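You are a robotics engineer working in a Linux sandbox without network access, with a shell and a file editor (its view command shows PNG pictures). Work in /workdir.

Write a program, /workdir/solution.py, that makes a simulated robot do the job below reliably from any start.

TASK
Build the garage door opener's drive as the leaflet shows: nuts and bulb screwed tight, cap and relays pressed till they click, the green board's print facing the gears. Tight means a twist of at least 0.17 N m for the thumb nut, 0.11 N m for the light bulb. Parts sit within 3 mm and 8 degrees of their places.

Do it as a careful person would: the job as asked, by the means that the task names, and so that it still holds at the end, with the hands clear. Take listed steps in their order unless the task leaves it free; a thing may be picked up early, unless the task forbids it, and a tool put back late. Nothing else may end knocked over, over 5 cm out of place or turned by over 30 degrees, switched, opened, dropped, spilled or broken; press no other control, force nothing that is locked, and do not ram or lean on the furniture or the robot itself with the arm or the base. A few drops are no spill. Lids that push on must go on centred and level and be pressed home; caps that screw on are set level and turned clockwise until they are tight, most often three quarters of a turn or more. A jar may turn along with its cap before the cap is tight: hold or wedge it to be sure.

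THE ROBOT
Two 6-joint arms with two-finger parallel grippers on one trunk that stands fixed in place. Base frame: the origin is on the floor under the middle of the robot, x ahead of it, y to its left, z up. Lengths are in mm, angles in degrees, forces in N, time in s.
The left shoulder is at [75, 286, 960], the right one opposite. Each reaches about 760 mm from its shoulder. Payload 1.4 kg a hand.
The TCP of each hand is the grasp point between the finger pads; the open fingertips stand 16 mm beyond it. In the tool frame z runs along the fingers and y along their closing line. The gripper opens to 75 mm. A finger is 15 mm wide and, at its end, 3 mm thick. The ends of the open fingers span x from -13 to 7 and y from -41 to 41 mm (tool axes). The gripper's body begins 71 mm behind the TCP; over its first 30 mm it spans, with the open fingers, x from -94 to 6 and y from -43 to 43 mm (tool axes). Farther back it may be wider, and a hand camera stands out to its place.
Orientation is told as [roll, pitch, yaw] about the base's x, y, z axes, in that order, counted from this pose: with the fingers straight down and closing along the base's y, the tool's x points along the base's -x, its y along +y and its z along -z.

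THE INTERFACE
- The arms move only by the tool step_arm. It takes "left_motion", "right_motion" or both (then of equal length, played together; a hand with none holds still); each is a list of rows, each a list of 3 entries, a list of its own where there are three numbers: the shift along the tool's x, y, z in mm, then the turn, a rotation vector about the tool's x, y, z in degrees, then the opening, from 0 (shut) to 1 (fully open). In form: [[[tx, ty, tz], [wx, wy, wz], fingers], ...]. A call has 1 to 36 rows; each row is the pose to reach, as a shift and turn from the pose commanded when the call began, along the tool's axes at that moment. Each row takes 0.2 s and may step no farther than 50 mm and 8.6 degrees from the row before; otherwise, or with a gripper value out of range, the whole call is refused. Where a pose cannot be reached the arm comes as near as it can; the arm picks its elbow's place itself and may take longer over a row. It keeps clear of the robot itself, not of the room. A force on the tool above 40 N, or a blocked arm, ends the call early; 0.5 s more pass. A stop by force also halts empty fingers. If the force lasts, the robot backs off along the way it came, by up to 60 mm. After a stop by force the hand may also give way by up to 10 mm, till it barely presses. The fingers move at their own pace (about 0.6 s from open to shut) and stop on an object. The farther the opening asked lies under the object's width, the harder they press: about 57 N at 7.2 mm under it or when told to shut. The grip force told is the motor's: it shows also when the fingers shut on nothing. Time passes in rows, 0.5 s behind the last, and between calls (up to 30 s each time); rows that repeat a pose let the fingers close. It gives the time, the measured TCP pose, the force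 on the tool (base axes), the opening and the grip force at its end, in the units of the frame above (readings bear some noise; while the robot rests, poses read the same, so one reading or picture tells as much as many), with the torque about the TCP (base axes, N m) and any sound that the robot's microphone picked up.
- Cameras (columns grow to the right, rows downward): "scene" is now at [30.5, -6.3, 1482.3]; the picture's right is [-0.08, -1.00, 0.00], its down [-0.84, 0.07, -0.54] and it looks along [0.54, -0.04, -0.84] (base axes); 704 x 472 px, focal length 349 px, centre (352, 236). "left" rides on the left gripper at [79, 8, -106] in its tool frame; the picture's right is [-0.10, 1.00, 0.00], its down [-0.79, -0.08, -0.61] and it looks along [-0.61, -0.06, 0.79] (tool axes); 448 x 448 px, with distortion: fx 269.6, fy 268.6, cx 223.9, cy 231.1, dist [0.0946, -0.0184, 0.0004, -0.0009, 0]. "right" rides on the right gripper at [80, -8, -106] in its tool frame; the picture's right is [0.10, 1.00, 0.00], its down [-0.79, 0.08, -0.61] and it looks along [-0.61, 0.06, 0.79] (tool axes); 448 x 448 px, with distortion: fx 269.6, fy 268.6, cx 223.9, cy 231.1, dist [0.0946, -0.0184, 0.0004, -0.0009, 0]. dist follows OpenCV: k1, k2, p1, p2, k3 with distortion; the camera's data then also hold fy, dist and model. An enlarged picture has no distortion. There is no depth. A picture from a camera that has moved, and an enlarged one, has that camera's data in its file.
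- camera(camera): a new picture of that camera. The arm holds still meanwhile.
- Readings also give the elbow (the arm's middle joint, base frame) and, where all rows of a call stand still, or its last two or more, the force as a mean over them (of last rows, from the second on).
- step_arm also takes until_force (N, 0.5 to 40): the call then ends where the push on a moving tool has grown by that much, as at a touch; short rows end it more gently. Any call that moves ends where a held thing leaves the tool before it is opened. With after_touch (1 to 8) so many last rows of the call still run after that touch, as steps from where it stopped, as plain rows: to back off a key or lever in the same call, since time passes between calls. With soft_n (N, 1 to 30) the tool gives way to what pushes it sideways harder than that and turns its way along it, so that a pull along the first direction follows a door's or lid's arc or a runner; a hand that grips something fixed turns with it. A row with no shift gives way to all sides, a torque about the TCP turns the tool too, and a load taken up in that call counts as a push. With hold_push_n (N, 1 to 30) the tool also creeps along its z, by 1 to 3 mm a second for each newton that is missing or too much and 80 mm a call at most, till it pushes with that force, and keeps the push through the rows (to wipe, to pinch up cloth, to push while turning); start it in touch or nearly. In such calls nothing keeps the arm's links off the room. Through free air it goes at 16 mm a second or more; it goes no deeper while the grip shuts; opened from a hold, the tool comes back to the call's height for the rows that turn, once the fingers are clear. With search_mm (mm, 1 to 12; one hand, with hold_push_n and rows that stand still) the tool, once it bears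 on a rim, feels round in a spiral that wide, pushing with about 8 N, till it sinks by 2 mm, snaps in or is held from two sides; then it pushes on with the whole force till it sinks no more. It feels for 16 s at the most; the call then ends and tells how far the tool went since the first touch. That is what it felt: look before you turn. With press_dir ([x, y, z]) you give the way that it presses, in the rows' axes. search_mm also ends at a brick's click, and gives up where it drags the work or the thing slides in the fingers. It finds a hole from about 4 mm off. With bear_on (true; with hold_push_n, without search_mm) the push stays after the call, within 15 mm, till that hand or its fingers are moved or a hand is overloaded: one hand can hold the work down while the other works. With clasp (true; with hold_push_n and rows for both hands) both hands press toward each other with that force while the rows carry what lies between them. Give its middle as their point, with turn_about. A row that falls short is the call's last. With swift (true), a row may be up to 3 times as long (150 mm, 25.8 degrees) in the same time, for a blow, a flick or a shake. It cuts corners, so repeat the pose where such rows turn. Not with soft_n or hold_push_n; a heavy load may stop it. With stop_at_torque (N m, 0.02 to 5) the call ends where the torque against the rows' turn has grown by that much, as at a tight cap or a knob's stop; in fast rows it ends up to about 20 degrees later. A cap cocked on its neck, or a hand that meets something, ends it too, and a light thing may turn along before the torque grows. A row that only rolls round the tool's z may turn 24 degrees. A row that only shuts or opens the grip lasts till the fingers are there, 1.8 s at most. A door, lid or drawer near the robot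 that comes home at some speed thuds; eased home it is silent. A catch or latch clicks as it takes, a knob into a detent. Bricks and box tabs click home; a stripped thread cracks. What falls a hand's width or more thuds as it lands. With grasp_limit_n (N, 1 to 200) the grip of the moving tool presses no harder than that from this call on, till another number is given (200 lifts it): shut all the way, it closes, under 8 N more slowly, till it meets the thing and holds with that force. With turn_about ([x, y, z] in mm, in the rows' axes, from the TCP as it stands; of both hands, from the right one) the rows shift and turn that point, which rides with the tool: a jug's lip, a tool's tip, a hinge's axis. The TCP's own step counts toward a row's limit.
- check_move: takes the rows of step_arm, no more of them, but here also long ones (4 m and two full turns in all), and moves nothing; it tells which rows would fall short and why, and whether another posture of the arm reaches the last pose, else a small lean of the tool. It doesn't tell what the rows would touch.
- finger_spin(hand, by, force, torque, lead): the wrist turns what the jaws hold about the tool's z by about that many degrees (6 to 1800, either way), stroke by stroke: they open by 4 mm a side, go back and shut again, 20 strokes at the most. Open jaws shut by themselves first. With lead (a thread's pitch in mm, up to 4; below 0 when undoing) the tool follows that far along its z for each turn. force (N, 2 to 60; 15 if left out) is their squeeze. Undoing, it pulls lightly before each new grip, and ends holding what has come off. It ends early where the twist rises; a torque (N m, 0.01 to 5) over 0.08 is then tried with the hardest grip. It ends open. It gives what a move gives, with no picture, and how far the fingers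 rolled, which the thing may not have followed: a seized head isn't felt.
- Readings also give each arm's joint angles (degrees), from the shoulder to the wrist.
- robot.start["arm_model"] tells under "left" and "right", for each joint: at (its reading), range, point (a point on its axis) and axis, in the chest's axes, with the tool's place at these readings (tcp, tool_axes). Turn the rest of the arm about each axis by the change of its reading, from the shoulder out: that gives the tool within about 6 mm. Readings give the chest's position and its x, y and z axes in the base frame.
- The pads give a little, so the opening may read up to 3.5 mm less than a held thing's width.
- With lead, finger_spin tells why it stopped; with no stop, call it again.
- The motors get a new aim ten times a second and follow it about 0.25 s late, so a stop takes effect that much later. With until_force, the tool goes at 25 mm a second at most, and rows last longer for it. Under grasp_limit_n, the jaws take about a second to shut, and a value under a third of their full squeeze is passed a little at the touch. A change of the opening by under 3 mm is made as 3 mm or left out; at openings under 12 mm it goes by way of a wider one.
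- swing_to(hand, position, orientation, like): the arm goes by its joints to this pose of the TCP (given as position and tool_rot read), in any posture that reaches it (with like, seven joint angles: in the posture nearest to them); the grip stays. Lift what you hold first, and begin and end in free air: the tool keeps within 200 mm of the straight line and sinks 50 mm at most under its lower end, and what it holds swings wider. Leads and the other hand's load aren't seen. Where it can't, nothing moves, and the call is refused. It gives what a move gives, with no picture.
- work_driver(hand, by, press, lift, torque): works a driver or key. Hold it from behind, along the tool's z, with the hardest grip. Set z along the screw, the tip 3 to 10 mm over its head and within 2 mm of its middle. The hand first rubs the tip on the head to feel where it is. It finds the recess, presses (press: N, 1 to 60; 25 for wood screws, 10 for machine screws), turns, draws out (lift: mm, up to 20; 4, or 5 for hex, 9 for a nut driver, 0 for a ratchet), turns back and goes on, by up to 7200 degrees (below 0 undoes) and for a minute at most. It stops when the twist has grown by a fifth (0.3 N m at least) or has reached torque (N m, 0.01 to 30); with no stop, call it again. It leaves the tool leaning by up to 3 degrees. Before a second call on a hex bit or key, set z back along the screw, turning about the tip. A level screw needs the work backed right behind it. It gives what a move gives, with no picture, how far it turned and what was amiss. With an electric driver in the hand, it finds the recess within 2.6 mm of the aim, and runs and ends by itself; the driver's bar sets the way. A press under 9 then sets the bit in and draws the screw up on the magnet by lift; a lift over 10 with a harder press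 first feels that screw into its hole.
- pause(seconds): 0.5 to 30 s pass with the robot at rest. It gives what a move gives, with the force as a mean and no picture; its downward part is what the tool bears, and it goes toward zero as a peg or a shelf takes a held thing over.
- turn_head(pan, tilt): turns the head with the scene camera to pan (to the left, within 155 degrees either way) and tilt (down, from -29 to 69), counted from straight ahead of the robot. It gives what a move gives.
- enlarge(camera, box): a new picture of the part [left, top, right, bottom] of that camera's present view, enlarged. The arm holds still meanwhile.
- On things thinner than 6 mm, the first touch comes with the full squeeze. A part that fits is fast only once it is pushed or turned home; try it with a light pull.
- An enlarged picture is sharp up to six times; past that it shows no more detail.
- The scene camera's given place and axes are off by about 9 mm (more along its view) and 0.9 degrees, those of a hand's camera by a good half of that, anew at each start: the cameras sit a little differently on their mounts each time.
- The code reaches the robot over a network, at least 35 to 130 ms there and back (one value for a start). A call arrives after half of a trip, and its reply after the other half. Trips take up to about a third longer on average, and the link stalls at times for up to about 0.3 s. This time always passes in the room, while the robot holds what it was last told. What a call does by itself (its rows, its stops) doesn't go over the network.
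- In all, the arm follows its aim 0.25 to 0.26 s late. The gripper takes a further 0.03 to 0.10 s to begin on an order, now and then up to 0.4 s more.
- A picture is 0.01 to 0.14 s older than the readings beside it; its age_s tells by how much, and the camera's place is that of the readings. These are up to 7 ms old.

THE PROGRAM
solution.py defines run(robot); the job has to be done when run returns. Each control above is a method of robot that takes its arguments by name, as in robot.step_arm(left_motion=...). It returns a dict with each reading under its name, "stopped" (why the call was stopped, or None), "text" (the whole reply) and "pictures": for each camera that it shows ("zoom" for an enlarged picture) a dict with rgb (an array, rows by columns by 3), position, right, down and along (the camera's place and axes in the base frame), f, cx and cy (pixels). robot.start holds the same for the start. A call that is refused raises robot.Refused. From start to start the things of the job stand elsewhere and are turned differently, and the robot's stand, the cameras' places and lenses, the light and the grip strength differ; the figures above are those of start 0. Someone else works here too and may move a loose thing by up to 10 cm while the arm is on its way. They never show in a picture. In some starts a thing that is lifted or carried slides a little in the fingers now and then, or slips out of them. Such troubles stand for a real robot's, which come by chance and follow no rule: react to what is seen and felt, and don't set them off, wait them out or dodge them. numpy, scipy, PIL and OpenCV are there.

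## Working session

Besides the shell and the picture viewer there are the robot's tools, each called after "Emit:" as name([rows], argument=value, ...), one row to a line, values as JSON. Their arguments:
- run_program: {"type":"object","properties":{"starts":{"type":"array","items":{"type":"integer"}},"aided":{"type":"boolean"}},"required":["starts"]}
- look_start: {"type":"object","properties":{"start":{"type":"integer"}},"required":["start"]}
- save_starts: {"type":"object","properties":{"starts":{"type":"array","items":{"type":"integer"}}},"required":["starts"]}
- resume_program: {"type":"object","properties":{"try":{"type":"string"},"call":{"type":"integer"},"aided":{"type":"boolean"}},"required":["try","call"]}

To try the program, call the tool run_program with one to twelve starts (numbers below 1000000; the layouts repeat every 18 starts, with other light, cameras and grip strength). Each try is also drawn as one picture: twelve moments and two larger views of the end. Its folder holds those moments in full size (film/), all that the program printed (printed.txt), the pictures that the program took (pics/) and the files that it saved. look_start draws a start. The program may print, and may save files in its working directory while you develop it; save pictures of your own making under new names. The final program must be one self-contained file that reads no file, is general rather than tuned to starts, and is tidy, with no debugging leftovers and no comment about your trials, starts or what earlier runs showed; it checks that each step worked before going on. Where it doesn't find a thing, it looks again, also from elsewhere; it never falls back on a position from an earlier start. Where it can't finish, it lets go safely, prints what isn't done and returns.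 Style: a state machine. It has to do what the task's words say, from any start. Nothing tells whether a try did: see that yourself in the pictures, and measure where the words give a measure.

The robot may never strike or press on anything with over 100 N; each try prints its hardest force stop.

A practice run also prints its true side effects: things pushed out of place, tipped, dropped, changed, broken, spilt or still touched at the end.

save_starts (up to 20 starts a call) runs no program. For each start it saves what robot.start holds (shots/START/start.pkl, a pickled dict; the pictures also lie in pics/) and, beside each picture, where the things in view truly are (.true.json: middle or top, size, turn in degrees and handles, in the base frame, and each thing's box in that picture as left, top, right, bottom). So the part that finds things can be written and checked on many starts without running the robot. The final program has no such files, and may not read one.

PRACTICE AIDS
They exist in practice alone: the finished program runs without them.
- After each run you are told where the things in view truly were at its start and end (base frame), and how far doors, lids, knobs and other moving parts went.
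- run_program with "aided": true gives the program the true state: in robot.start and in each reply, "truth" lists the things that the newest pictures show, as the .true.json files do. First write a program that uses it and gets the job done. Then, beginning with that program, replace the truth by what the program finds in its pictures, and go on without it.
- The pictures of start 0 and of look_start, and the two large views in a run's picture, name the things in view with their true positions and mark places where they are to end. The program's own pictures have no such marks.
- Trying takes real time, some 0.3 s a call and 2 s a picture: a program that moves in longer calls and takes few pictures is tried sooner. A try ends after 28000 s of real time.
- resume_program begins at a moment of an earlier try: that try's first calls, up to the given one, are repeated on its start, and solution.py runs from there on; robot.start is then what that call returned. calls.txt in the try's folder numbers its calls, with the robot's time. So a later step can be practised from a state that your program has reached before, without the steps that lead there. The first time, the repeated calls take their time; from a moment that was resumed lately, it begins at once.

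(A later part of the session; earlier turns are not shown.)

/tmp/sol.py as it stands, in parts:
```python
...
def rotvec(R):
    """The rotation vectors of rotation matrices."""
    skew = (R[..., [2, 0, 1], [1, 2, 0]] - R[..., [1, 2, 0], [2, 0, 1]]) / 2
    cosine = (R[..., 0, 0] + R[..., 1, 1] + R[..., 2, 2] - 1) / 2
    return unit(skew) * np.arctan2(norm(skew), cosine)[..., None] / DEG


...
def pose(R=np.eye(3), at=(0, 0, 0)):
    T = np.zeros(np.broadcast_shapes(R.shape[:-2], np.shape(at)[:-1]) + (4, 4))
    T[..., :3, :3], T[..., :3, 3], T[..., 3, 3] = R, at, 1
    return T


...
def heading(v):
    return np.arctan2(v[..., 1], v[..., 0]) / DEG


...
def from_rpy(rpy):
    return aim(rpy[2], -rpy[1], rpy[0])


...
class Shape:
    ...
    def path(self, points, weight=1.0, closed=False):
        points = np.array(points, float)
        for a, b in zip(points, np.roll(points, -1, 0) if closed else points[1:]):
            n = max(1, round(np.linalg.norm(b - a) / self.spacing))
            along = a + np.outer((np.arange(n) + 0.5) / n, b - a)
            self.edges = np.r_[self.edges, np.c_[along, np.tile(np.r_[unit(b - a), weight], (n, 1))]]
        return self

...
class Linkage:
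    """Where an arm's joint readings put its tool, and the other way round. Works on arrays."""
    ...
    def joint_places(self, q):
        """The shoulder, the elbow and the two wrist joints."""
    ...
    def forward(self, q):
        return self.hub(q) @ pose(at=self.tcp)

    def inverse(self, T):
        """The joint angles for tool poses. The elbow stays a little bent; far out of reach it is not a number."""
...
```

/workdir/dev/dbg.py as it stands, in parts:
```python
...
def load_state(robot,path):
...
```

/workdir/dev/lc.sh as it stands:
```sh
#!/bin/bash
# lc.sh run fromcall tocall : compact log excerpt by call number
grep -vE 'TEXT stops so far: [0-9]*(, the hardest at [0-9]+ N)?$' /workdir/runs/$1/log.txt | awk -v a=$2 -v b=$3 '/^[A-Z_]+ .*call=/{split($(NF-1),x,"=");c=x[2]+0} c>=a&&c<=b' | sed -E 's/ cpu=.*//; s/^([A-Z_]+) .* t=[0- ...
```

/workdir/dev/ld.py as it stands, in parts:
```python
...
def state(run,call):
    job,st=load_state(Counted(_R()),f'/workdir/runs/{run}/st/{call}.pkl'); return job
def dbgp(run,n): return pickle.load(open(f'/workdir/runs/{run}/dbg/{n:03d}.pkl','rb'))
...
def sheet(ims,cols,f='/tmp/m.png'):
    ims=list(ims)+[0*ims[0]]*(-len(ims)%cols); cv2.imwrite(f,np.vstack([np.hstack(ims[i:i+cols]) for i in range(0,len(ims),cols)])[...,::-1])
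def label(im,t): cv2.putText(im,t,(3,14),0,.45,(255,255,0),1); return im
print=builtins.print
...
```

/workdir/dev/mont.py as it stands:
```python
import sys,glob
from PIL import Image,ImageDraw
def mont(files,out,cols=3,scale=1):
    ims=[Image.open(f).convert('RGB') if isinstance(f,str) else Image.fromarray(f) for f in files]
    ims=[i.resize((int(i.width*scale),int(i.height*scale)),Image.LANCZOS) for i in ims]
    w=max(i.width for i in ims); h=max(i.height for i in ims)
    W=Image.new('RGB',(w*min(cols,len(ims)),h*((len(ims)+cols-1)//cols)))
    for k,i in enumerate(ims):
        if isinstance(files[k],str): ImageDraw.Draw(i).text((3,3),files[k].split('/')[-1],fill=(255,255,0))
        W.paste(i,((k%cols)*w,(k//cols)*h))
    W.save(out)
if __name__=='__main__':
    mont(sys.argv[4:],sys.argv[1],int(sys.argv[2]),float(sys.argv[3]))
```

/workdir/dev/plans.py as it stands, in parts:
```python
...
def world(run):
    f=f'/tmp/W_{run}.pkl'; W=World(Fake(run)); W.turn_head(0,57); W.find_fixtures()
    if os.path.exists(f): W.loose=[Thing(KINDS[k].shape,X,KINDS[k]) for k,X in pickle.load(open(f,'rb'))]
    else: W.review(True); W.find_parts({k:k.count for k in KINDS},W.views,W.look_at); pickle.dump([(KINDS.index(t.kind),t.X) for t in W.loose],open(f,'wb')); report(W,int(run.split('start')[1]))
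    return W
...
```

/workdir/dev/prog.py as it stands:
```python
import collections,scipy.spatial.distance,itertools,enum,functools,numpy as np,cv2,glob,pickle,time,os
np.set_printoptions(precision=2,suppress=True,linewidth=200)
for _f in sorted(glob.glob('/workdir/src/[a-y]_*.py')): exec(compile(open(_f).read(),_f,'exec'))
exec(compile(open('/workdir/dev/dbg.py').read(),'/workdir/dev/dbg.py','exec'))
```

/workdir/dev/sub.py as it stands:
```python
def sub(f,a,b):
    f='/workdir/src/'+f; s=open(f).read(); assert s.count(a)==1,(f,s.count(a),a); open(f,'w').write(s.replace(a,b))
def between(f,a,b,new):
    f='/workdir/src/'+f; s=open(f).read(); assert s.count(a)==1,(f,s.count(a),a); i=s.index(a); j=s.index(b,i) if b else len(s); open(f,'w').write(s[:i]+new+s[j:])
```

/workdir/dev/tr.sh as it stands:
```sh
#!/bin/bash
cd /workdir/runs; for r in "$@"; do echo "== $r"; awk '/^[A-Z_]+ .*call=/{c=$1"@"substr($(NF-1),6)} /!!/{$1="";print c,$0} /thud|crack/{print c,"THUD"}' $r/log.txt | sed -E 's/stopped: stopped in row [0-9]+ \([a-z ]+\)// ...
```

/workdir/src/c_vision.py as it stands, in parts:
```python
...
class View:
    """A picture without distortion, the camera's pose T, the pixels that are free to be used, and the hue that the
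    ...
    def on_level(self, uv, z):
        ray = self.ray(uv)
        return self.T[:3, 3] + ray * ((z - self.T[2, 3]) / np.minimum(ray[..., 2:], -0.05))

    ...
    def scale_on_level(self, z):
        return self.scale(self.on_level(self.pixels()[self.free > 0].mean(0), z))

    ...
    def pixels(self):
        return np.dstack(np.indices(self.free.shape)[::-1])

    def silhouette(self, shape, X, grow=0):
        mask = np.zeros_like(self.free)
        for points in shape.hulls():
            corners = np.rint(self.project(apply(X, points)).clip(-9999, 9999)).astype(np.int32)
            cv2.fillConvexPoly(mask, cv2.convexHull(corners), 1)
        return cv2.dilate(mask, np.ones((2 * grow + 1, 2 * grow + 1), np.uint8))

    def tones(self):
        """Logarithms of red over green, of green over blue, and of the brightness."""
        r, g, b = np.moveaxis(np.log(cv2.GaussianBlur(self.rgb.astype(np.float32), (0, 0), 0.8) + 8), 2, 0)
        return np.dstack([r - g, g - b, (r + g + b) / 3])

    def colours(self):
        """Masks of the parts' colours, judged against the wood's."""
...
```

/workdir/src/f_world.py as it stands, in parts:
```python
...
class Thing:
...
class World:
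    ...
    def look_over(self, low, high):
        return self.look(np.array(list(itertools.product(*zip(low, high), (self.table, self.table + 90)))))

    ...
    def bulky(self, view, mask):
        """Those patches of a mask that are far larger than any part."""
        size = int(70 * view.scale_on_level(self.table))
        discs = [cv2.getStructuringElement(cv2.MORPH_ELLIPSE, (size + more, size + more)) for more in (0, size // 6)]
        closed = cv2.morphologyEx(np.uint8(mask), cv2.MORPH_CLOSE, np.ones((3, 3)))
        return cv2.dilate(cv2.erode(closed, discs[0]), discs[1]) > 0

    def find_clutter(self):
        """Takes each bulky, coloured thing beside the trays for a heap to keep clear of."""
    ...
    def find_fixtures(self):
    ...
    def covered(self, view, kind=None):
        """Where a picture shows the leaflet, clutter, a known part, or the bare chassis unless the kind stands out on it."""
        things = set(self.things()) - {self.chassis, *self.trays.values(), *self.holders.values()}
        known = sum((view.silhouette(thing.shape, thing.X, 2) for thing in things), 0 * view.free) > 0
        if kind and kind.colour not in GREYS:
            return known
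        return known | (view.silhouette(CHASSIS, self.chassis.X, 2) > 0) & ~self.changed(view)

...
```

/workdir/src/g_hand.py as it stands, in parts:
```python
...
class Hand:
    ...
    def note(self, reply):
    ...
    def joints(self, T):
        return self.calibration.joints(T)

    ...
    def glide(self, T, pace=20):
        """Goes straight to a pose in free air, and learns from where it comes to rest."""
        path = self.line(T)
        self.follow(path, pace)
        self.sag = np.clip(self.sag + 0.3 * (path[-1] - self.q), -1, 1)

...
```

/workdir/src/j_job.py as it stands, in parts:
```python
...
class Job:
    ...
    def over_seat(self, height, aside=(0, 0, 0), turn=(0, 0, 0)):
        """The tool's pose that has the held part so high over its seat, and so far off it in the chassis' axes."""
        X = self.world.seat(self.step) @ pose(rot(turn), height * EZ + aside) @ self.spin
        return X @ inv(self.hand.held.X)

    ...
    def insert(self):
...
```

```bash
cd /workdir/dev; export OMP_NUM_THREADS=1; cat fake.py; cat > /tmp/runs.py <<'E'
RUNS={0: '014_start18', 1: '014_start19', 2: '014_start20', 3: '017_start21', 4: '017_start22', 5: '017_start23', 6: '014_start24', 7: '017_start25', 8: '017_start26', 9: '014_start27', 10: '014_start28', 11: '017_start29', 12: '014_start30', 13: '017_start31', 14: '017_start32', 15: '014_start33', 16: '017_start34', 17: '017_start35'}
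def states(run): return sorted(int(os.path.basename(f)[:-4]) for f in glob.glob(f'/workdir/runs/{run}/st/*.pkl'))
E
cat /tmp/runs.py >> ld.py; python - <<'E'
from ld import *
for k,r in RUNS.items():
    j=state(r,states(r)[0])
    print(k,[(c.bounds+c.X[:3,3]).round().tolist() for c in j.world.clutter], j.world.trays['left'].X[:3,3].round())
E
grep -n "enlarge" ../runs/017_start34/calls.txt | head -12
```

```text
from parts import *
class Fake:
    def __init__(s,run):
        P=[loadpic(f) for f in sorted(glob.glob(f'/workdir/runs/{run}/pics/*.png')) if ('scene' in f or 'zoom' in f) and '000_' not in f]
        s.base=[p for p in P if p['rgb'].shape[1]==704 and p['cx']==352 and p['cy']==236][0]
        s.P=sorted([p for p in P if p['rgb'].shape[1]==704],key=lambda p:p['f'])
    def turn_head(s,**k): pass
    def camera(s,camera): return {'pictures':{'scene':s.base}}
    def enlarge(s,camera,box):
        k=704/(box[2]-box[0]); f=s.base['f']*k; c=(np.array([352,236])-box[:2])*k; out=np.zeros((472,704,3),np.uint8)
        for p in s.P:
            a=f/p['f']; im=p['rgb'] if a>.8 else cv2.GaussianBlur(p['rgb'],(0,0),.35/a)
            M=np.array([[a,0,c[0]-.5-a*(p['cx']-.5)],[0,a,c[1]-.5-a*(p['cy']-.5)]])
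            m=cv2.warpAffine(np.ones((472,704),np.uint8),M,(704,472),flags=cv2.INTER_NEAREST); m=cv2.erode(m,np.ones((5,5)))>0
            out[m]=cv2.warpAffine(im,M,(704,472),flags=cv2.INTER_CUBIC,borderMode=cv2.BORDER_REPLICATE)[m]
        return {'pictures':{'zoom':{**s.base,'rgb':out,'f':f,'cx':c[0],'cy':c[1]}}}
NAMES={'bushing':'flanged bushing','shaft':'drive shaft','sprocket':'chain sprocket','spacer':'long spacer','plate':'bearing plate','cap':'shaft cap','board':'logic board','capacitor':'start capacitor','relay':'motor relay','bulb':'light bulb'}
def report(W,s,quiet=True):
    T=truth(s%18); ch=[t for t in T if t['name']=='opener chassis'][0]; C=pose(turns(2,ch['yaw']),ch['centre'][:2]+[740]); fix=C@inv(W.chassis.X); out=[]
    for th in W.loose:
        c=apply(fix@th.X,th.kind.middle); L=[t for t in T if t['name']==NAMES.get(th.kind.name,th.kind.name)]; tilt=angle(th.X[:3,2],EZ)
        t=min(L,key=lambda t:norm(c-t['centre']),default=None)
        if t is None or norm(c-t['centre'])>30: out.append(f'{th.kind.name}? {c.round()} t{tilt:.0f}'); continue
        d=c-t['centre']; dt=tilt-t.get('tilt',0)
        if not quiet or norm(d)>6 or abs(dt)>8: out.append(f'{th.kind.name} d{d.round()} t{tilt:.0f}/{t.get("tilt",0)}')
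    print(s,len(W.loose),'chassis',difference(W.chassis.X,C).round(1)[[0,1,2,5]],'; '.join(out))
def show(W,views):
    return [draw(v,[(t.shape,t.X) for t in W.things()],1) for v in views]
if __name__=='__main__':
    ims=[]
    for run in sys.argv[1:]:
        t=time.process_time(); W=World(Fake(run)); W.turn_head(0,57); ok=W.find_fixtures(); t1=time.process_time()
        W.review(True); W.find_parts({k:k.count for k in KINDS},W.views,W.look_at); print(ok,W.leaflet is not None,round(t1-t,1),round(time.process_time()-t1,1),end=' '); report(W,int(run.split('start')[1]))
        ims+=show(W,[W.look_over(*z) for z in W.ZONES.values()])
    mont(ims,"/tmp/a%s.png"%sys.argv[1][-1],2,1)
0 [[[470.0, 552.0, 728.0], [584.0, 660.0, 864.0]]] [479. 267. 729.]
1 [] [502. 403. 746.]
2 [] [535. 224. 746.]
3 [] [546. 233. 739.]
4 [[[496.0, 659.0, 713.0], [610.0, 773.0, 849.0]]] [518. 357. 715.]
5 [[[545.0, 433.0, 747.0], [654.0, 535.0, 883.0]]] [541. 159. 749.]
6 [] [537. 278. 742.]
7 [] [537. 157. 728.]
8 [[[510.0, 494.0, 746.0], [624.0, 609.0, 882.0]]] [511. 215. 749.]
9 [] [495. 423. 744.]
10 [] [540. 297. 746.]
11 [] [536. 263. 746.]
12 [] [543. 213. 716.]
13 [] [520. 366. 727.]
14 [] [530. 359. 745.]
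15 [] [545. 258. 727.]
16 [[[500.0, 535.0, 730.0], [614.0, 650.0, 866.0]]] [501. 255. 731.]
17 [[[482.0, 590.0, 743.0], [598.0, 701.0, 879.0]]] [488. 296. 745.]
5:5 3.6 s enlarge
6:6 3.7 s enlarge
7:7 4.7 s enlarge
8:8 4.9 s enlarge
9:9 5.2 s enlarge
10:10 5.3 s enlarge
11:11 5.6 s enlarge
12:12 5.9 s enlarge
13:13 6.2 s enlarge
14:14 6.5 s enlarge
15:15 6.6 s enlarge
16:16 7.1 s enlarge
```

```bash
cd /workdir/dev; export OMP_NUM_THREADS=1; python - <<'E'
from ld import *
for n in (96,98,99,101,102): d=dbgp('017_start34',n); print(n,d['T'][:3,3].round(),d['X0'][:3,3].round())
ims=[]
for k,r in RUNS.items():
    j=state(r,states(r)[0]); W=j.world
    best=None
    for f in sorted(glob.glob(f'/workdir/runs/{r}/pics/0[01]*_zoom.json')):
        p=json.load(open(f))
        if best is None or p['f']<best[0]['f']: best=(p,f)
    p,f=best; p['rgb']=np.array(Image.open(f[:-5]+'.png').convert('RGB')); v=View(p,wood=W.wood); v.T=W.correction@v.T
    c=v.colours(); ground=v.on_level(v.pixels(),W.table)
    mask=(c['blue']|c['red']|c['green'])&(ground[...,0]>280)&(ground[...,0]<800)
    sc=v.scale_on_level(W.table)
    m=cv2.morphologyEx(np.uint8(mask&~W.covered(v)),cv2.MORPH_CLOSE,np.ones((5,5)))
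    m=cv2.morphologyEx(m,cv2.MORPH_OPEN,np.ones((int(20*sc),int(20*sc))))
    n,lab,st,_=cv2.connectedComponentsWithStats(m)
    out=[]
    for l in range(1,n):
        if st[l,4]>(100*sc)**2: out.append((np.percentile(ground[lab==l][:,:2],(0.5,99.5),0).round().tolist(),int(np.sqrt(st[l,4])/sc)))
    print(k,out)
    if k%2==0:
        im=v.rgb.copy(); im[m>0]=(im[m>0]//2+np.uint8([127,0,127])); ims.append(label(cv2.resize(im,(470,315)),str(k)))
sheet(ims,3)
E
```

```text
96 [475. 517. 878.] [535. 405. 733.]
98 [477. 517. 878.] [535. 404. 732.]
99 [476. 519. 846.] [535. 405. 733.]
101 [476. 516. 878.] [535. 404. 732.]
102 [477. 518. 846.] [535. 405. 732.]
0 []
1 [([[471.0, 660.0], [585.0, 866.0]], 101)]
2 [([[506.0, 460.0], [647.0, 634.0]], 101)]
3 []
4 []
5 []
6 []
7 []
8 []
9 []
10 []
11 [([[428.0, 496.0], [672.0, 686.0]], 128)]
12 []
13 []
14 []
15 []
16 []
17 []
```

View /tmp/m.png

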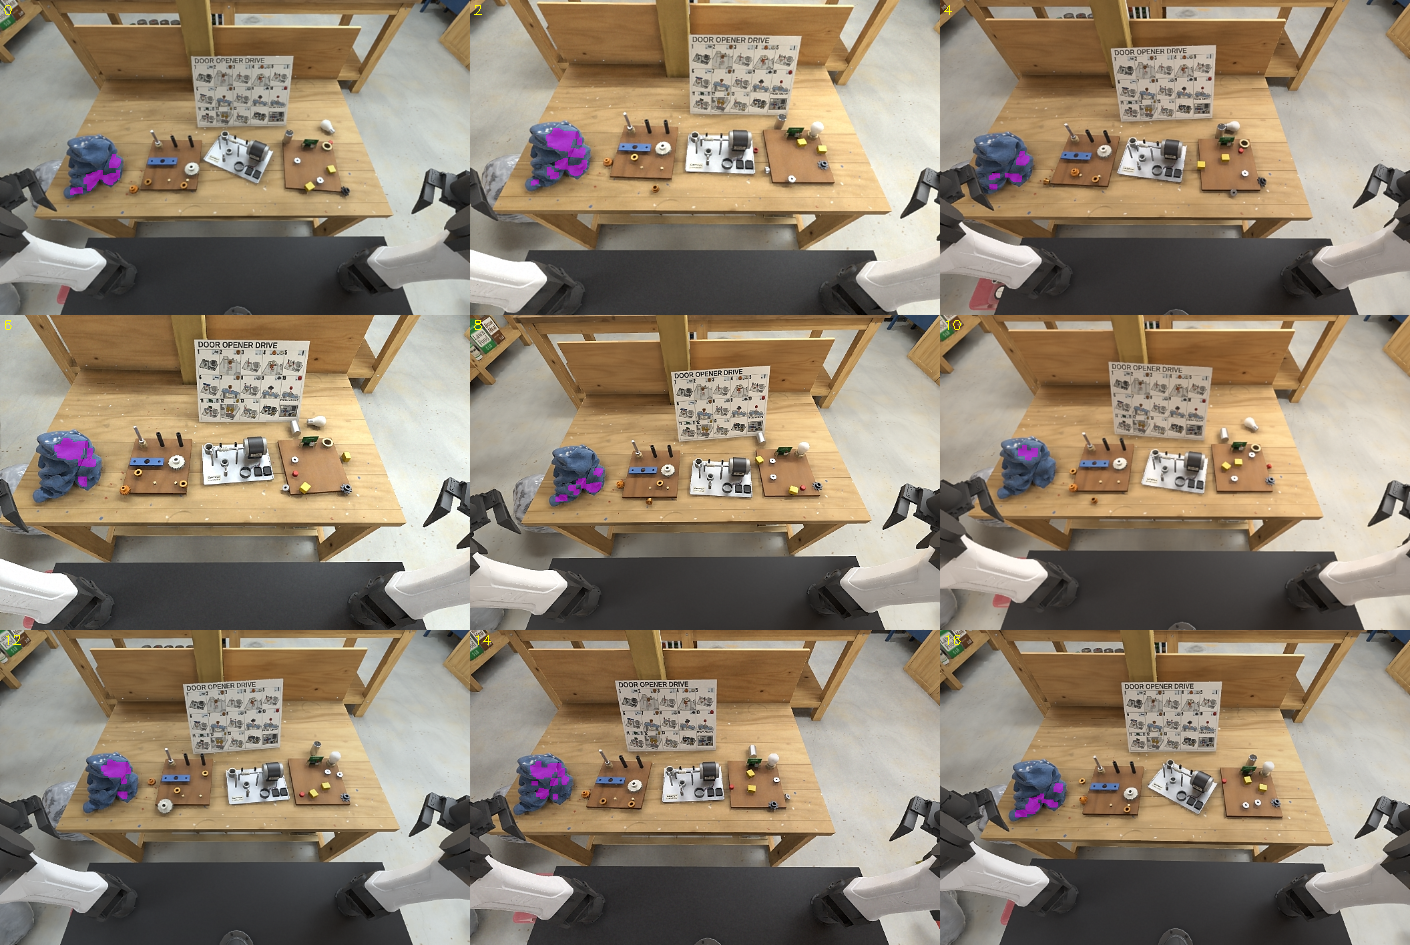

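```bash
cd /workdir/dev; export OMP_NUM_THREADS=1; python - <<'E'
from sub import *
between('f_world.py','    def find_clutter(self):','    def find_fixtures(self):','''    def find_clutter(self):
        """Takes each bulky, coloured thing beside the trays for a heap to keep clear of."""
        view = self.look_over((300, -800), (700, 800))
        colours, ground = view.colours(), view.on_level(view.pixels(), self.table)
        mask = colours['red'] | colours['green'] | ((view.tones()[..., :2] - self.wood).sum(2) < -0.75)
        mask = cv2.morphologyEx(np.uint8(mask & ~self.covered(view)), cv2.MORPH_CLOSE, np.ones((5, 5)))
        mask &= (ground[..., 0] > 280) & (ground[..., 0] < 850)
        labels = cv2.connectedComponents(cv2.morphologyEx(mask, cv2.MORPH_OPEN, np.ones((7, 7))))[1]
        for label in set(labels[self.bulky(view, mask)]) - {0}:
            low, high = np.percentile(ground[labels == label][:, :2], (0.5, 99.5), 0)
            heap = Shape(20).box((*low, 0), (*high, 70), 0).box((*low + 25, 0), (*high - 25, 170), 0)
            self.clutter.append(Thing(heap, pose(at=self.table * EZ)))

''')
E
python - <<'E'
from ld import *
ims=[]
for k,r in RUNS.items():
    j=state(r,states(r)[0]); W=j.world
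    best=None
    for f in sorted(glob.glob(f'/workdir/runs/{r}/pics/0[01]*_zoom.json')):
        p=json.load(open(f))
        if best is None or p['f']<best[0]['f']: best=(p,f)
    p,f=best; p['rgb']=np.array(Image.open(f[:-5]+'.png').convert('RGB')); v=View(p,wood=W.wood); v.T=W.correction@v.T
    W.clutter=[]; W.loose=[]; W.look_over=lambda *a:v; W.changes=[]
    W.find_clutter()
    print(k,[(c.bounds+c.X[:3,3]-W.trays['left'].X[:3,3]).round().tolist() for c in W.clutter])
    if k%2==1:
        im=v.rgb.copy()
        for c in W.clutter: m=v.silhouette(c.shape,c.X); im[m>0]=(im[m>0]//2+np.uint8([127,0,127]))
        ims.append(label(cv2.resize(im,(470,315)),str(k)))
sheet(ims,3)
E
```

```text
0 [[[-146.0, 211.0, -2.0], [138.0, 479.0, 174.0]]]
1 [[[-148.0, 222.0, -2.0], [118.0, 519.0, 174.0]]]
2 [[[-161.0, 210.0, -2.0], [137.0, 476.0, 174.0]]]
3 [[[-139.0, 228.0, -3.0], [158.0, 492.0, 173.0]]]
4 [[[-146.0, 215.0, -2.0], [130.0, 501.0, 174.0]]]
5 [[[-145.0, 213.0, -2.0], [151.0, 467.0, 174.0]]]
6 [[[-147.0, 211.0, -2.0], [153.0, 481.0, 174.0]]]
7 [[[-143.0, 210.0, -1.0], [157.0, 466.0, 175.0]]]
8 [[[-143.0, 212.0, -2.0], [150.0, 476.0, 174.0]]]
9 [[[-113.0, 214.0, -2.0], [144.0, 463.0, 174.0]]]
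10 [[[-139.0, 212.0, -2.0], [154.0, 448.0, 174.0]]]
11 [[[-131.0, 213.0, -2.0], [167.0, 479.0, 174.0]]]
12 [[[-142.0, 211.0, -3.0], [154.0, 471.0, 173.0]]]
13 [[[-142.0, 213.0, -2.0], [149.0, 498.0, 174.0]]]
14 [[[-138.0, 212.0, -2.0], [160.0, 500.0, 174.0]]]
15 [[[-142.0, 211.0, -2.0], [154.0, 477.0, 174.0]]]
16 [[[-138.0, 211.0, -1.0], [149.0, 478.0, 175.0]]]
17 [[[-144.0, 216.0, -2.0], [149.0, 496.0, 174.0]]]
```

View /tmp/m.png

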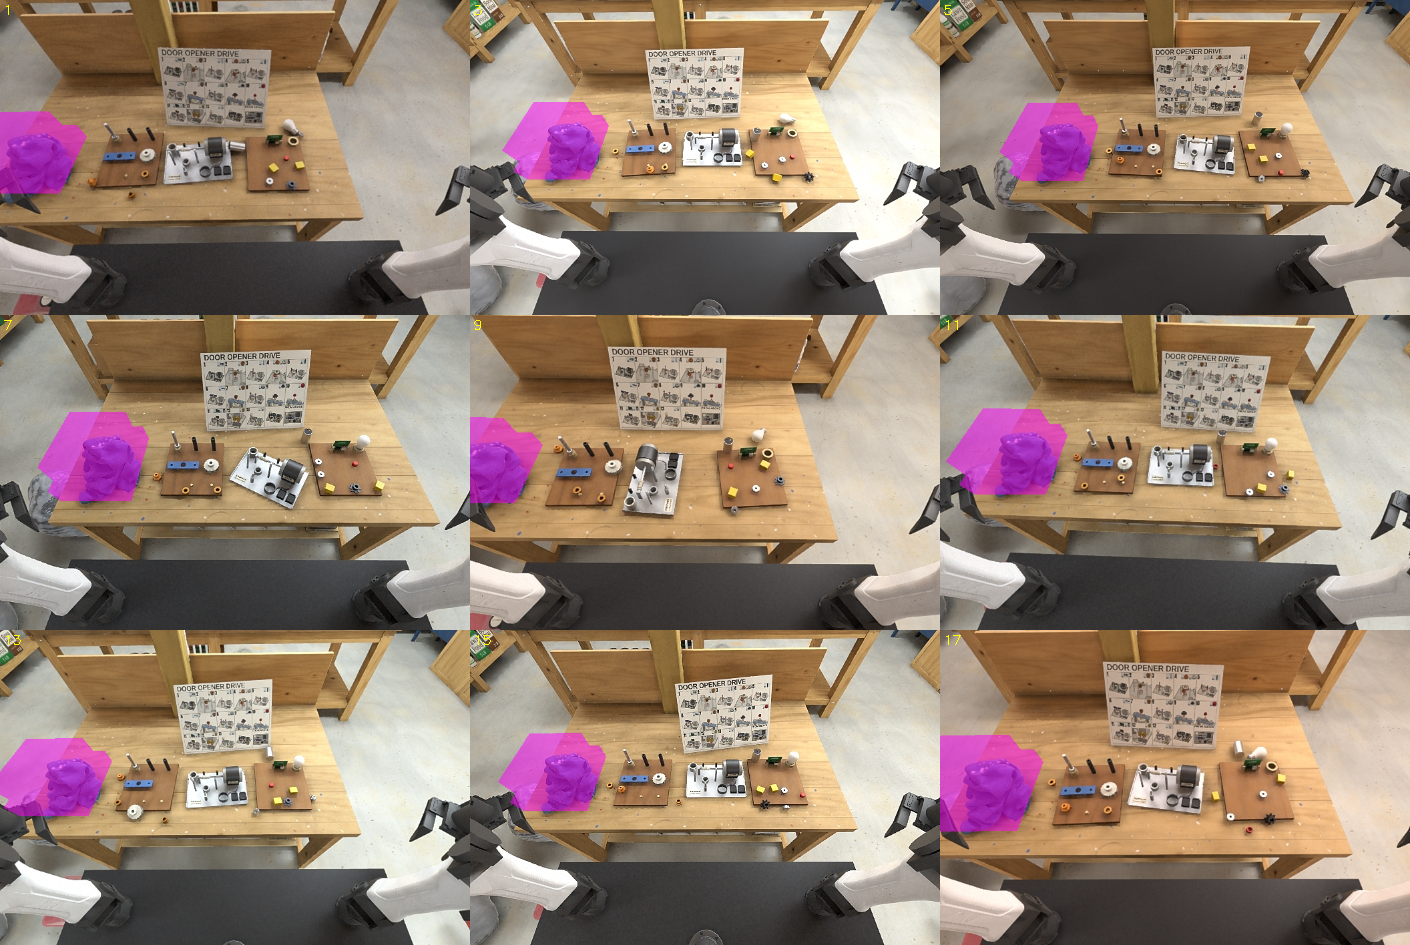

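```bash
cd /workdir/dev; export OMP_NUM_THREADS=1; python - <<'E'
from sub import *
sub('f_world.py',"heap = Shape(20).box((*low, 0), (*high, 70), 0).box((*low + 25, 0), (*high - 25, 170), 0)\n",
"""heap = Shape(20)
            for inset, height in (((0, 45), 70), ((45, 0), 70), (28, 160)):
                heap.box((*low + inset, 0), (*high - inset, height), 0)
""")
E
./lc.sh 017_start29 128 160 | cut -c1-700; cd ../runs; ../dev/tr.sh 017_start*
```

```text
GRASP@132 | reached [-0.2 -0.8 2.1] | closed 15.70 17 [0.2 -0.6 1.7] 
INSPECT@138 | #31 sight l 0.60 136 [-0.02 -0.73 -0.21] turn 0.20 | seat cost 1.39 0.00 held [-1.4 0.1 30.0] [-0.00 0.00 -1.00] 
CARRY@139 | #32 bearings l 0.70 1048 [0.29 -0.03 -0.00] | #33 sight l 0.64 135 [0.05 -0.00 0.12] turn 0.30 
INSERT@142 | lag l [0.1 -0.1 -0.5 0.0 0.2 3.7] | !! limit gear: the left arm has fallen short 
RECOVER@144 | lag l [0.2 0.4 1.0 -1.5 0.2 3.7] 
INSPECT@146 | #34 sight l 0.65 135 [0.02 -0.01 0.04] turn 0.00 | seat cost 1.83 0.00 held [-1.3 0.2 29.8] [-0.00 -0.00 -1.00] 
CARRY@147 | #35 bearings l 0.70 1073 [1.2 0.9 0.8] | #36 sight l 0.64 136 [-0.02 0.03 -0.01] turn 0.30 
INSERT@150 | lag l [0.6 0.7 -3.2 2.0 0.1 8.8] | !! limit gear: the left arm has fallen short 
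RECOVER@152 | lag l [0.3 1.5 -1.1 -0.7 -0.0 8.6] | !! limit gear: the left arm has fallen short 
RECOVER@154 
SET_DOWN@154 | !! limit gear: the part has been put down to be taken anew 
RECOVER@159 
LOCATE@159 | gone limit gear 0.99 | chassis 0.77 1054.10 [0.00 -0.00 -0.00 0.00 0.00 0.00] | found limit gear [1.1 0.0] [470.1 338.9 758.3] 
== 017_start21
APPROACH@54  lower bushing: the part is no longer where it was
GRASP@1031  second relay: the fingers did not close on the part
== 017_start22
APPROACH@697  sprocket: no hand can take the part
SCREW@1021  bulb: the left arm was : the held thing left the tool
SCREW@1086  bulb: the left arm was : the held thing left the tool
SCREW@1102  bulb: the left arm was : the held thing left the tool
VERIFY@1117  bulb: the part is not to be seen on its thread
SCREW@1128  bulb: the left arm was : the held thing left the tool
== 017_start23
STUDY@359  first thumb nut: it found no way there; nothing moved
LOCATE@366  first thumb nut: the right arm has fallen short
STUDY@601  second thumb nut: the right arm has fallen short
STUDY@608  second thumb nut: the right arm has fallen short
STUDY@615  second thumb nut: the right arm has fallen short
STUDY@622  second thumb nut: the right arm has fallen short
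STUDY@629  second thumb nut: the right arm has fallen short
INSPECT@796  first relay: the part is not to be seen in the fingers
INSPECT@797  first relay: the part is not to be seen in the fingers
INSPECT@798  first relay: the part is not to be seen in the fingers
SET_DOWN@799  first relay: the part has been put down to be taken anew
INSPECT@857  second relay: the part is not to be seen in the fingers
INSPECT@858  second relay: the part is not to be seen in the fingers
INSPECT@859  second relay: the part is not to be seen in the fingers
SET_DOWN@860  second relay: the part has been put down to be taken anew
== 017_start25
GRASP@66  lower bushing: the right arm was : the held thing left the tool
SET_DOWN@170  lower bushing: the part has been put down to be taken anew
INSERT@231  lower bushing: the part does not go in
SET_DOWN@291  lower bushing: the part has been put down to be taken anew
INSERT@354  lower bushing: the part does not go in
== 017_start26
SET_DOWN@147  lower bushing: the part has been put down to be taken anew
GRASP@167  lower bushing: the fingers did not close on the part
APPROACH@853  sprocket: the part is no longer where it was
STUDY@860  sprocket: the part is not where it seemed to be
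== 017_start29
INSERT@142  limit gear: the left arm has fallen short
INSERT@150  limit gear: the left arm has fallen short
RECOVER@152  limit gear: the left arm has fallen short
SET_DOWN@154  limit gear: the part has been put down to be taken anew
SCREW@476  first thumb nut: the fingers did not close on the part
SCREW@492  first thumb nut: the left arm was : the held thing left the tool
SCREW@549  first thumb nut: the left arm was : the held thing left the tool
SCREW@572  first thumb nut: the left arm was : the held thing left the tool
SCREW@671  first thumb nut: the left arm was : the held thing left the tool
STUDY@719  second thumb nut: the part is not where it seemed to be
APPROACH@1130  second relay: the part is no longer where it was
== 017_start31
STUDY@356  first thumb nut: no hand gets near the part
GRASP@370  first thumb nut: the right arm has fallen short
STUDY@571  second thumb nut: no hand gets near the part
STUDY@574  second thumb nut: no hand gets near the part
STUDY@577  second thumb nut: no hand gets near the part
STUDY@580  second thumb nut: no hand gets near the part
STUDY@583  second thumb nut: no hand gets near the part
SCREW@1003  bulb: the left arm was : the held thing left the tool
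SCREW@1073  bulb: the left arm was : the held thing left the tool
SCREW@1100  bulb: the left arm was : the held thing left the tool
SCREW@1128  bulb: the left arm was : the held thing left the tool
SCREW@1156  bulb: the left arm was : the held thing left the tool
== 017_start32
STUDY@304  upper bushing: the part is not where it seemed to be
SCREW@1131  bulb: the left arm was : the held thing left the tool
== 017_start34
APPROACH@382  upper bushing: the part is no longer where it was
APPROACH@392  upper bushing: the part is no longer where it was
APPROACH@406  upper bushing: the part is no longer where it was
APPROACH@420  upper bushing: the part is no longer where it was
APPROACH@434  upper bushing: the part is no longer where it was
HANDOVER@464  board: the fingers did not close on the part
HANDOVER@487  board: the fingers did not close on the part
SET_DOWN@504  board: the part has been put down to be taken anew
STUDY@513  board: the part is not where it seemed to be
VERIFY@601  board: the part does not sit in its place
== 017_start35
APPROACH@313  upper bushing: the part is no longer where it was
SET_DOWN@907  board: the part has been put down to be taken anew
APPROACH@920  board: no hand can take the part
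APPROACH@927  board: no hand can take the part
APPROACH@934  board: no hand can take the part
APPROACH@941  board: no hand can take the part
SCREW@1137  bulb: the left arm was : the held thing left the tool
```

```bash
cd /workdir/dev; export OMP_NUM_THREADS=1; python - <<'E'
from ld import *
j=state('017_start29',147); h=j.hand
T=j.over_seat(j.step.entry+5); print(h.joints(T), h.linkage.forward(h.joints(T))[:3,3], h.linkage.limits, h.linkage.base)
print(dbgp('017_start29',32)['q'],dbgp('017_start29',35)['q'])
mn=[]
for f in glob.glob('/workdir/runs/01[47]_start*/dbg/*.pkl'):
    d=pickle.load(open(f,'rb'))
    if 'q' in d and abs(d['q'][5])>88: mn.append((round(d['q'][5]),d['tool'][:3,3].round().tolist(),d['q'].round().tolist(),f.split('/')[3]))
mn.sort()
for m in mn[:14]+mn[-8:]: print(m)
E
```

```text
[  37.67   53.79   56.89   66.02   88.16 -104.7 ] [485.18  18.71 845.13] [[-148.  -88.    2.  -88.    2. -118.]
 [ 173.  118.  175.   88.  178.  118.]] [ 59.98 300.02 960.1 ]
[ 37.62  53.86  53.13  69.25  87.64 -99.55] [  37.5    52.47   54.65   69.05   88.03 -105.1 ]
(-108, [479.0, -58.0, 816.0], [-14.0, 50.0, 94.0, 23.0, 134.0, -108.0], '017_start32')
(-107, [478.0, -62.0, 820.0], [-13.0, 51.0, 92.0, 25.0, 138.0, -107.0], '017_start32')
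(-106, [473.0, -31.0, 879.0], [53.0, 58.0, 62.0, 50.0, 136.0, -106.0], '017_start26')
(-106, [474.0, -35.0, 888.0], [53.0, 59.0, 60.0, 51.0, 137.0, -106.0], '017_start26')
(-106, [474.0, -34.0, 905.0], [53.0, 57.0, 60.0, 54.0, 137.0, -106.0], '017_start26')
(-106, [477.0, -61.0, 822.0], [-12.0, 53.0, 89.0, 29.0, 139.0, -106.0], '017_start32')
(-106, [478.0, -61.0, 803.0], [-12.0, 55.0, 90.0, 25.0, 138.0, -106.0], '017_start32')
(-105, [476.0, -34.0, 894.0], [53.0, 58.0, 59.0, 52.0, 138.0, -105.0], '017_start26')
(-105, [486.0, 24.0, 867.0], [38.0, 52.0, 55.0, 69.0, 88.0, -105.0], '017_start29')
(-100, [459.0, -226.0, 807.0], [-7.0, 37.0, 98.0, 45.0, 89.0, -100.0], '017_start23')
(-100, [485.0, 24.0, 862.0], [38.0, 54.0, 53.0, 69.0, 88.0, -100.0], '017_start29')
(-99, [456.0, -228.0, 824.0], [-6.0, 35.0, 97.0, 48.0, 89.0, -99.0], '017_start23')
(-99, [459.0, -225.0, 824.0], [-6.0, 35.0, 97.0, 48.0, 89.0, -99.0], '017_start23')
(-96, [476.0, 28.0, 831.0], [37.0, 57.0, 56.0, 68.0, 89.0, -96.0], '017_start32')
(103, [513.0, -83.0, 788.0], [-38.0, 60.0, 62.0, 58.0, 69.0, 103.0], '017_start25')
(103, [514.0, -85.0, 787.0], [-38.0, 60.0, 62.0, 58.0, 68.0, 103.0], '017_start25')
(103, [514.0, -85.0, 787.0], [-38.0, 60.0, 63.0, 58.0, 69.0, 103.0], '017_start25')
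(103, [514.0, -84.0, 803.0], [-38.0, 58.0, 63.0, 58.0, 69.0, 103.0], '017_start25')
(103, [515.0, -83.0, 788.0], [-38.0, 59.0, 64.0, 56.0, 68.0, 103.0], '017_start25')
(104, [603.0, 108.0, 837.0], [9.0, 65.0, 48.0, 56.0, 58.0, 104.0], '014_start24')
(104, [605.0, 108.0, 856.0], [8.0, 65.0, 43.0, 61.0, 58.0, 104.0], '014_start24')
(105, [603.0, 108.0, 854.0], [8.0, 63.0, 46.0, 59.0, 58.0, 105.0], '014_start24')
```

```bash
cd /workdir; sed -n 138,146p runs/017_start29/calls.txt; cat > solution.py <<'E'
import sys
sys.path.insert(0,'/workdir/dev')
from prog import *
import builtins
def run(robot):
    P=builtins.print
    def brief(r): return ' / '.join(l for l in r['text'].splitlines() if not l.startswith(('clock','left_','right_','chest','head pan')))[:420]
    P(robot.start['left_joint angles'],robot.start['left_tool_rot'])
    P('down',brief(robot.check_move(left_motion=[[[0,0,z],[0,0,0],0] for z in (2,5,10,15)])))
    P('roll',brief(robot.check_move(left_motion=[[[0,0,0],[0,0,a],0] for a in (-2,-5,-8,2,5,8)])))
    for rows in ([[[0,0,z],[0,0,0],0] for z in (2,5,10,12)],[[[0,0,-z],[0,0,0],0] for z in (2,5,10,12)],[[[0,0,0],[0,0,a],0] for a in (2,4,6)],[[[0,0,0],[0,0,-a],0] for a in (2,4,6,12)]):
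        r=robot.step_arm(left_motion=rows); P(r['left_joint angles'],r['left_position'],r['left_contact_force'],r['left_torque'],brief(r))
    st=pickle.load(open('/workdir/dev/start29.pkl','rb')); L=Linkage(st,'right')
    T0=pose(from_rpy(robot.start['right_tool_rot']),robot.start['right_position'])
    for x,y,z,lean in ((320,-40,800,45),(320,-40,800,20),(340,-100,800,45),(300,0,800,10),(330,-20,990,60),(400,0,990,90),(300,-200,780,45),(330,-120,780,60)):
        T=pose(aim(heading(np.array([x,y,0])-L.base),lean),(x,y,z)); q=L.inverse(T)
        ps=L.forward(np.linspace(L.inverse(T0),q,13)[1:]); rel=inv(T0)@ps
        try: t=brief(robot.check_move(right_motion=[[a[:3,3].tolist(),rotvec(a).tolist(),1] for a in rel]))
        except Exception as e: t=str(e)
        P((x,y,z,lean),q.round(),L.joint_places(q)[2:].round().tolist(),t)
E
cd dev; python - <<'E'
import glob,shutil
print(glob.glob('/workdir/shots/*/start.pkl')[:30])
shutil.copy('/workdir/shots/11/start.pkl','/workdir/dev/start29.pkl')
E
```

```text
138 201.2 s step_arm
139 201.3 s enlarge
140 205.5 s step_arm
141 205.6 s enlarge
142 205.7 s enlarge
143 209.2 s step_arm
144 209.9 s swing_to
145 211.1 s step_arm
146 211.8 s swing_to
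['/workdir/shots/3/start.pkl', '/workdir/shots/8/start.pkl', '/workdir/shots/5/start.pkl', '/workdir/shots/17/start.pkl', '/workdir/shots/9/start.pkl', '/workdir/shots/2/start.pkl', '/workdir/shots/11/start.pkl', '/workdir/shots/13/start.pkl', '/workdir/shots/6/start.pkl', '/workdir/shots/14/start.pkl', '/workdir/shots/7/start.pkl', '/workdir/shots/0/start.pkl', '/workdir/shots/10/start.pkl', '/workdir/shots/15/start.pkl', '/workdir/shots/12/start.pkl', '/workdir/shots/16/start.pkl', '/workdir/shots/4/start.pkl', '/workdir/shots/1/start.pkl']
```

Emit:
resume_program(try="017_start29", call=142)

```text
start 29: the program ran to its end; ended at 211 s after 14 calls; force stops 0; side effects: drive limit is still touched; picture: runs/018_start29/film.png
truly, at the start (base frame, mm): opener chassis middle [538.0, -21.0, 788.0], turned -91.0 degrees; flanged bushing middle [462.0, 202.0, 760.0], turned -34.0 degrees; flanged bushing middle [423.0, 330.0, 760.0], turned 46.0 degrees; drive shaft middle [614.0, 337.0, 804.0], turned -90.0 degrees; drive gear middle [530.0, 199.0, 766.0], turned -90.0 degrees; limit gear middle [564.0, 403.0, 751.0], turned -139.0 degrees; long spacer middle [614.0, 265.0, 787.0], turned -90.0 degrees; long spacer middle [614.0, 193.0, 787.0], turned -90.0 degrees; bearing plate middle [530.0, 305.0, 763.0], turned -90.0 degrees; chain sprocket middle [444.0, -405.0, 760.0], turned 116.0 degrees; start capacitor middle [675.0, -187.0, 775.0], turned 66.0 degrees; logic board middle [614.0, -296.0, 780.0], turned -89.0 degrees; thumb nut middle [421.0, -271.0, 759.0], turned 155.0 degrees; thumb nut middle [501.0, -364.0, 759.0], turned 140.0 degrees; shaft cap middle [540.0, -158.0, 747.0], turned 37.0 degrees; motor relay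 middle [440.0, -317.0, 762.0], turned -120.0 degrees
truly, at the end (base frame, mm): opener chassis middle [538.0, -21.0, 788.0], turned -91.0 degrees; flanged bushing middle [462.0, 202.0, 760.0], turned -34.0 degrees; flanged bushing middle [533.0, 24.0, 761.0], turned 43.0 degrees; drive shaft middle [532.0, 24.0, 801.0], turned -138.0 degrees; drive gear middle [530.0, 199.0, 766.0], turned -90.0 degrees; limit gear middle [490.0, 22.0, 847.0], turned 163.0 degrees; long spacer middle [614.0, 265.0, 787.0], turned -90.0 degrees; bearing plate middle [530.0, 305.0, 763.0], turned -90.0 degrees; chain sprocket middle [444.0, -405.0, 760.0], turned 116.0 degrees; start capacitor middle [675.0, -187.0, 775.0], turned 66.0 degrees; logic board middle [614.0, -296.0, 780.0], turned -89.0 degrees; thumb nut middle [421.0, -271.0, 759.0], turned 155.0 degrees; thumb nut middle [501.0, -364.0, 759.0], turned 140.0 degrees; shaft cap middle [540.0, -158.0, 747.0], turned 37.0 degrees; motor relay middle [440.0, -317.0, 762.0], turned -120.0 degrees; motor relay middle [507.0, -443.0, 753.0], turned -105.0 degrees
[37.6, 53.8, 0.0, 53.2, 69.2, 87.6, -99.5] [4.1, -1.7, -137.3]
down every row is in reach
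roll every row is in reach
[37.7, 53.9, 0.0, 54.6, 67.2, 87.6, -99.5] [486.0, 16.9, 854.2] [-0.2, 0.3, 0.3] [0.0, 0.04, 0.01] left joints allow a turn about the tool's z of: [10.0, -40.0]
[37.7, 53.7, 0.0, 53.6, 68.7, 87.6, -99.5] [484.6, 17.9, 859.3] [-1.0, 0.9, -2.2] [-0.02, -0.03, -0.01] left joints allow a turn about the tool's z of: [10.0, -40.0]
[37.7, 53.0, 0.0, 55.4, 68.1, 87.7, -105.0] [484.2, 17.5, 857.6] [4.6, -3.7, -0.1] [-0.01, 0.04, 0.02] left joints allow a turn about the tool's z of: [10.0, -50.0]
[37.7, 54.3, 0.0, 49.9, 70.6, 87.7, -93.5] [486.8, 16.6, 871.3] [-6.8, 4.9, -0.8] [-0.06, -0.06, -0.05] left joints allow a turn about the tool's z of: [20.0, -30.0]
(320, -40, 800, 45) [-45.  16. 145. -26.  90.  -0.] [[222.0, -138.0, 1001.0], [259.0, -101.0, 949.0]] every row is in reach
(320, -40, 800, 20) [-45.  25. 118.  17.  90.  -0.] [[291.0, -69.0, 1041.0], [309.0, -51.0, 971.0]] every row is in reach
(340, -100, 800, 45) [-36.  12. 151. -28.  90.  -0.] [[227.0, -181.0, 1001.0], [270.0, -150.0, 949.0]] every row is in reach
(300, 0, 800, 10) [-51.  35. 101.  35.  90.  -0.] [[301.0, 1.0, 1044.0], [309.0, 11.0, 971.0]] right hand would fall short: row 10, 11, 12 (row 10: the arm would meet the other arm; short by 27.0 mm and 3.0 degrees; another posture of the arm reaches the last pose)
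(330, -20, 990, 60) [-46. -13. 133.   0.  90.  -0.] [[201.0, -154.0, 1148.0], [245.0, -108.0, 1111.0]] every row is in reach
(400, 0, 990, 90) [-41.   6. 147. -62.  90.  -0.] [[220.0, -159.0, 1034.0], [275.0, -110.0, 1034.0]] right hand would fall short: row 12 (row 12: the arm would meet the other arm; short by 8.0 mm and 1.0 degrees; no clear posture reaches the last pose from here; it does with the tool turned by [0.0, 0.0, -15.0] degrees about the base axes)
(300, -200, 780, 45) [-23.   6. 171. -42.  90.  -0.] [[172.0, -253.0, 981.0], [220.0, -233.0, 929.0]] right hand would fall short: row 12 (row 12: the arm would meet the robot's body; short by 27.0 mm and 5.0 degrees; no clear posture reaches the last pose from here; it does with the tool turned by [3.0, 13.0, 7.0] degrees about the base axes)
(330, -120, 780, 60) [-34.  29. 167. -76.  90.  -0.] [[175.0, -223.0, 938.0], [228.0, -188.0, 901.0]] every row is in reach
```

```bash
cd /workdir; cat > solution.py <<'E'
import sys
sys.path.insert(0,'/workdir/dev')
from prog import *
import builtins
def run(robot):
    P=builtins.print
    def brief(r): return ' / '.join(l for l in r['text'].splitlines() if not l.startswith(('clock','left_','right_','chest','head pan')))[:420]
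    class Spy(Counted):
        def step_arm(s,**k):
            P('rows',np.round([r[0]+r[1] for r in k['left_motion']][::4],1).tolist())
            P(brief(robot.check_move(**k)))
            r=robot.step_arm(**k); P(r['left_joint angles'],r['left_position'],r['left_contact_force'],r['left_torque'],brief(r)); return r
    job,st=load_state(Spy(robot),'/workdir/runs/017_start29/st/139.pkl'); h=job.hand
    h.note(robot.start); h.aim=h.q+h.sag
    T=job.over_seat(job.step.entry+5); P(h.joints(T),h.sag)
    try: h.glide(T,10)
    except Trouble as t: P(t)
    P(h.q)
E
```

```text
(no output)
```

Emit:
resume_program(try="017_start29", call=142)

```text
start 29: the program ran to its end; ended at 210 s after 2 calls; force stops 0; side effects: drive limit is still touched; picture: runs/019_start29/film.png
truly, at the start (base frame, mm): opener chassis middle [538.0, -21.0, 788.0], turned -91.0 degrees; flanged bushing middle [462.0, 202.0, 760.0], turned -34.0 degrees; flanged bushing middle [423.0, 330.0, 760.0], turned 46.0 degrees; drive shaft middle [614.0, 337.0, 804.0], turned -90.0 degrees; drive gear middle [530.0, 199.0, 766.0], turned -90.0 degrees; limit gear middle [564.0, 403.0, 751.0], turned -139.0 degrees; long spacer middle [614.0, 265.0, 787.0], turned -90.0 degrees; long spacer middle [614.0, 193.0, 787.0], turned -90.0 degrees; bearing plate middle [530.0, 305.0, 763.0], turned -90.0 degrees; chain sprocket middle [444.0, -405.0, 760.0], turned 116.0 degrees; start capacitor middle [675.0, -187.0, 775.0], turned 66.0 degrees; logic board middle [614.0, -296.0, 780.0], turned -89.0 degrees; thumb nut middle [421.0, -271.0, 759.0], turned 155.0 degrees; thumb nut middle [501.0, -364.0, 759.0], turned 140.0 degrees; shaft cap middle [540.0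, -158.0, 747.0], turned 37.0 degrees; motor relay middle [440.0, -317.0, 762.0], turned -120.0 degrees
truly, at the end (base frame, mm): opener chassis middle [538.0, -21.0, 788.0], turned -91.0 degrees; flanged bushing middle [533.0, 24.0, 761.0], turned 43.0 degrees; drive shaft middle [532.0, 24.0, 801.0], turned -138.0 degrees; drive gear middle [530.0, 199.0, 766.0], turned -90.0 degrees; limit gear middle [488.0, 24.0, 823.0], turned 157.0 degrees; chain sprocket middle [444.0, -405.0, 760.0], turned 116.0 degrees; start capacitor middle [675.0, -187.0, 775.0], turned 66.0 degrees; logic board middle [614.0, -296.0, 780.0], turned -89.0 degrees; thumb nut middle [421.0, -271.0, 759.0], turned 155.0 degrees; thumb nut middle [501.0, -364.0, 759.0], turned 140.0 degrees; shaft cap middle [540.0, -158.0, 747.0], turned 37.0 degrees; motor relay middle [440.0, -317.0, 762.0], turned -120.0 degrees; motor relay middle [507.0, -443.0, 753.0], turned -105.0 degrees; light bulb middle [619.0, -374.0, 789.0], turned -89.0 degrees; parts board middle [530.0, 265.0, 755.0], turned -90.0 degrees; parts board middle [534.0, -297.0, 758.0], turned -89.0 degrees
[ 37.65  54.5   55.51  66.31  87.86 -99.5 ] [-0.04 -0.45 -0.01 -0.29  0.03 -0.02]
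rows [[0.5, -1.4, 7.1, 0.5, 0.1, -0.0], [1.2, -3.0, 22.7, 0.9, 0.3, -0.1]]
every row is in reach
[37.7, 54.2, 0.0, 55.6, 66.3, 87.9, -99.4] [485.4, 17.9, 847.5] [-3.2, 2.7, -0.5] [-0.04, 0.03, 0.03] left joints allow a turn about the tool's z of: [10.0, -50.0]
[ 37.7   54.22  55.52  66.27  87.81 -99.46]
```

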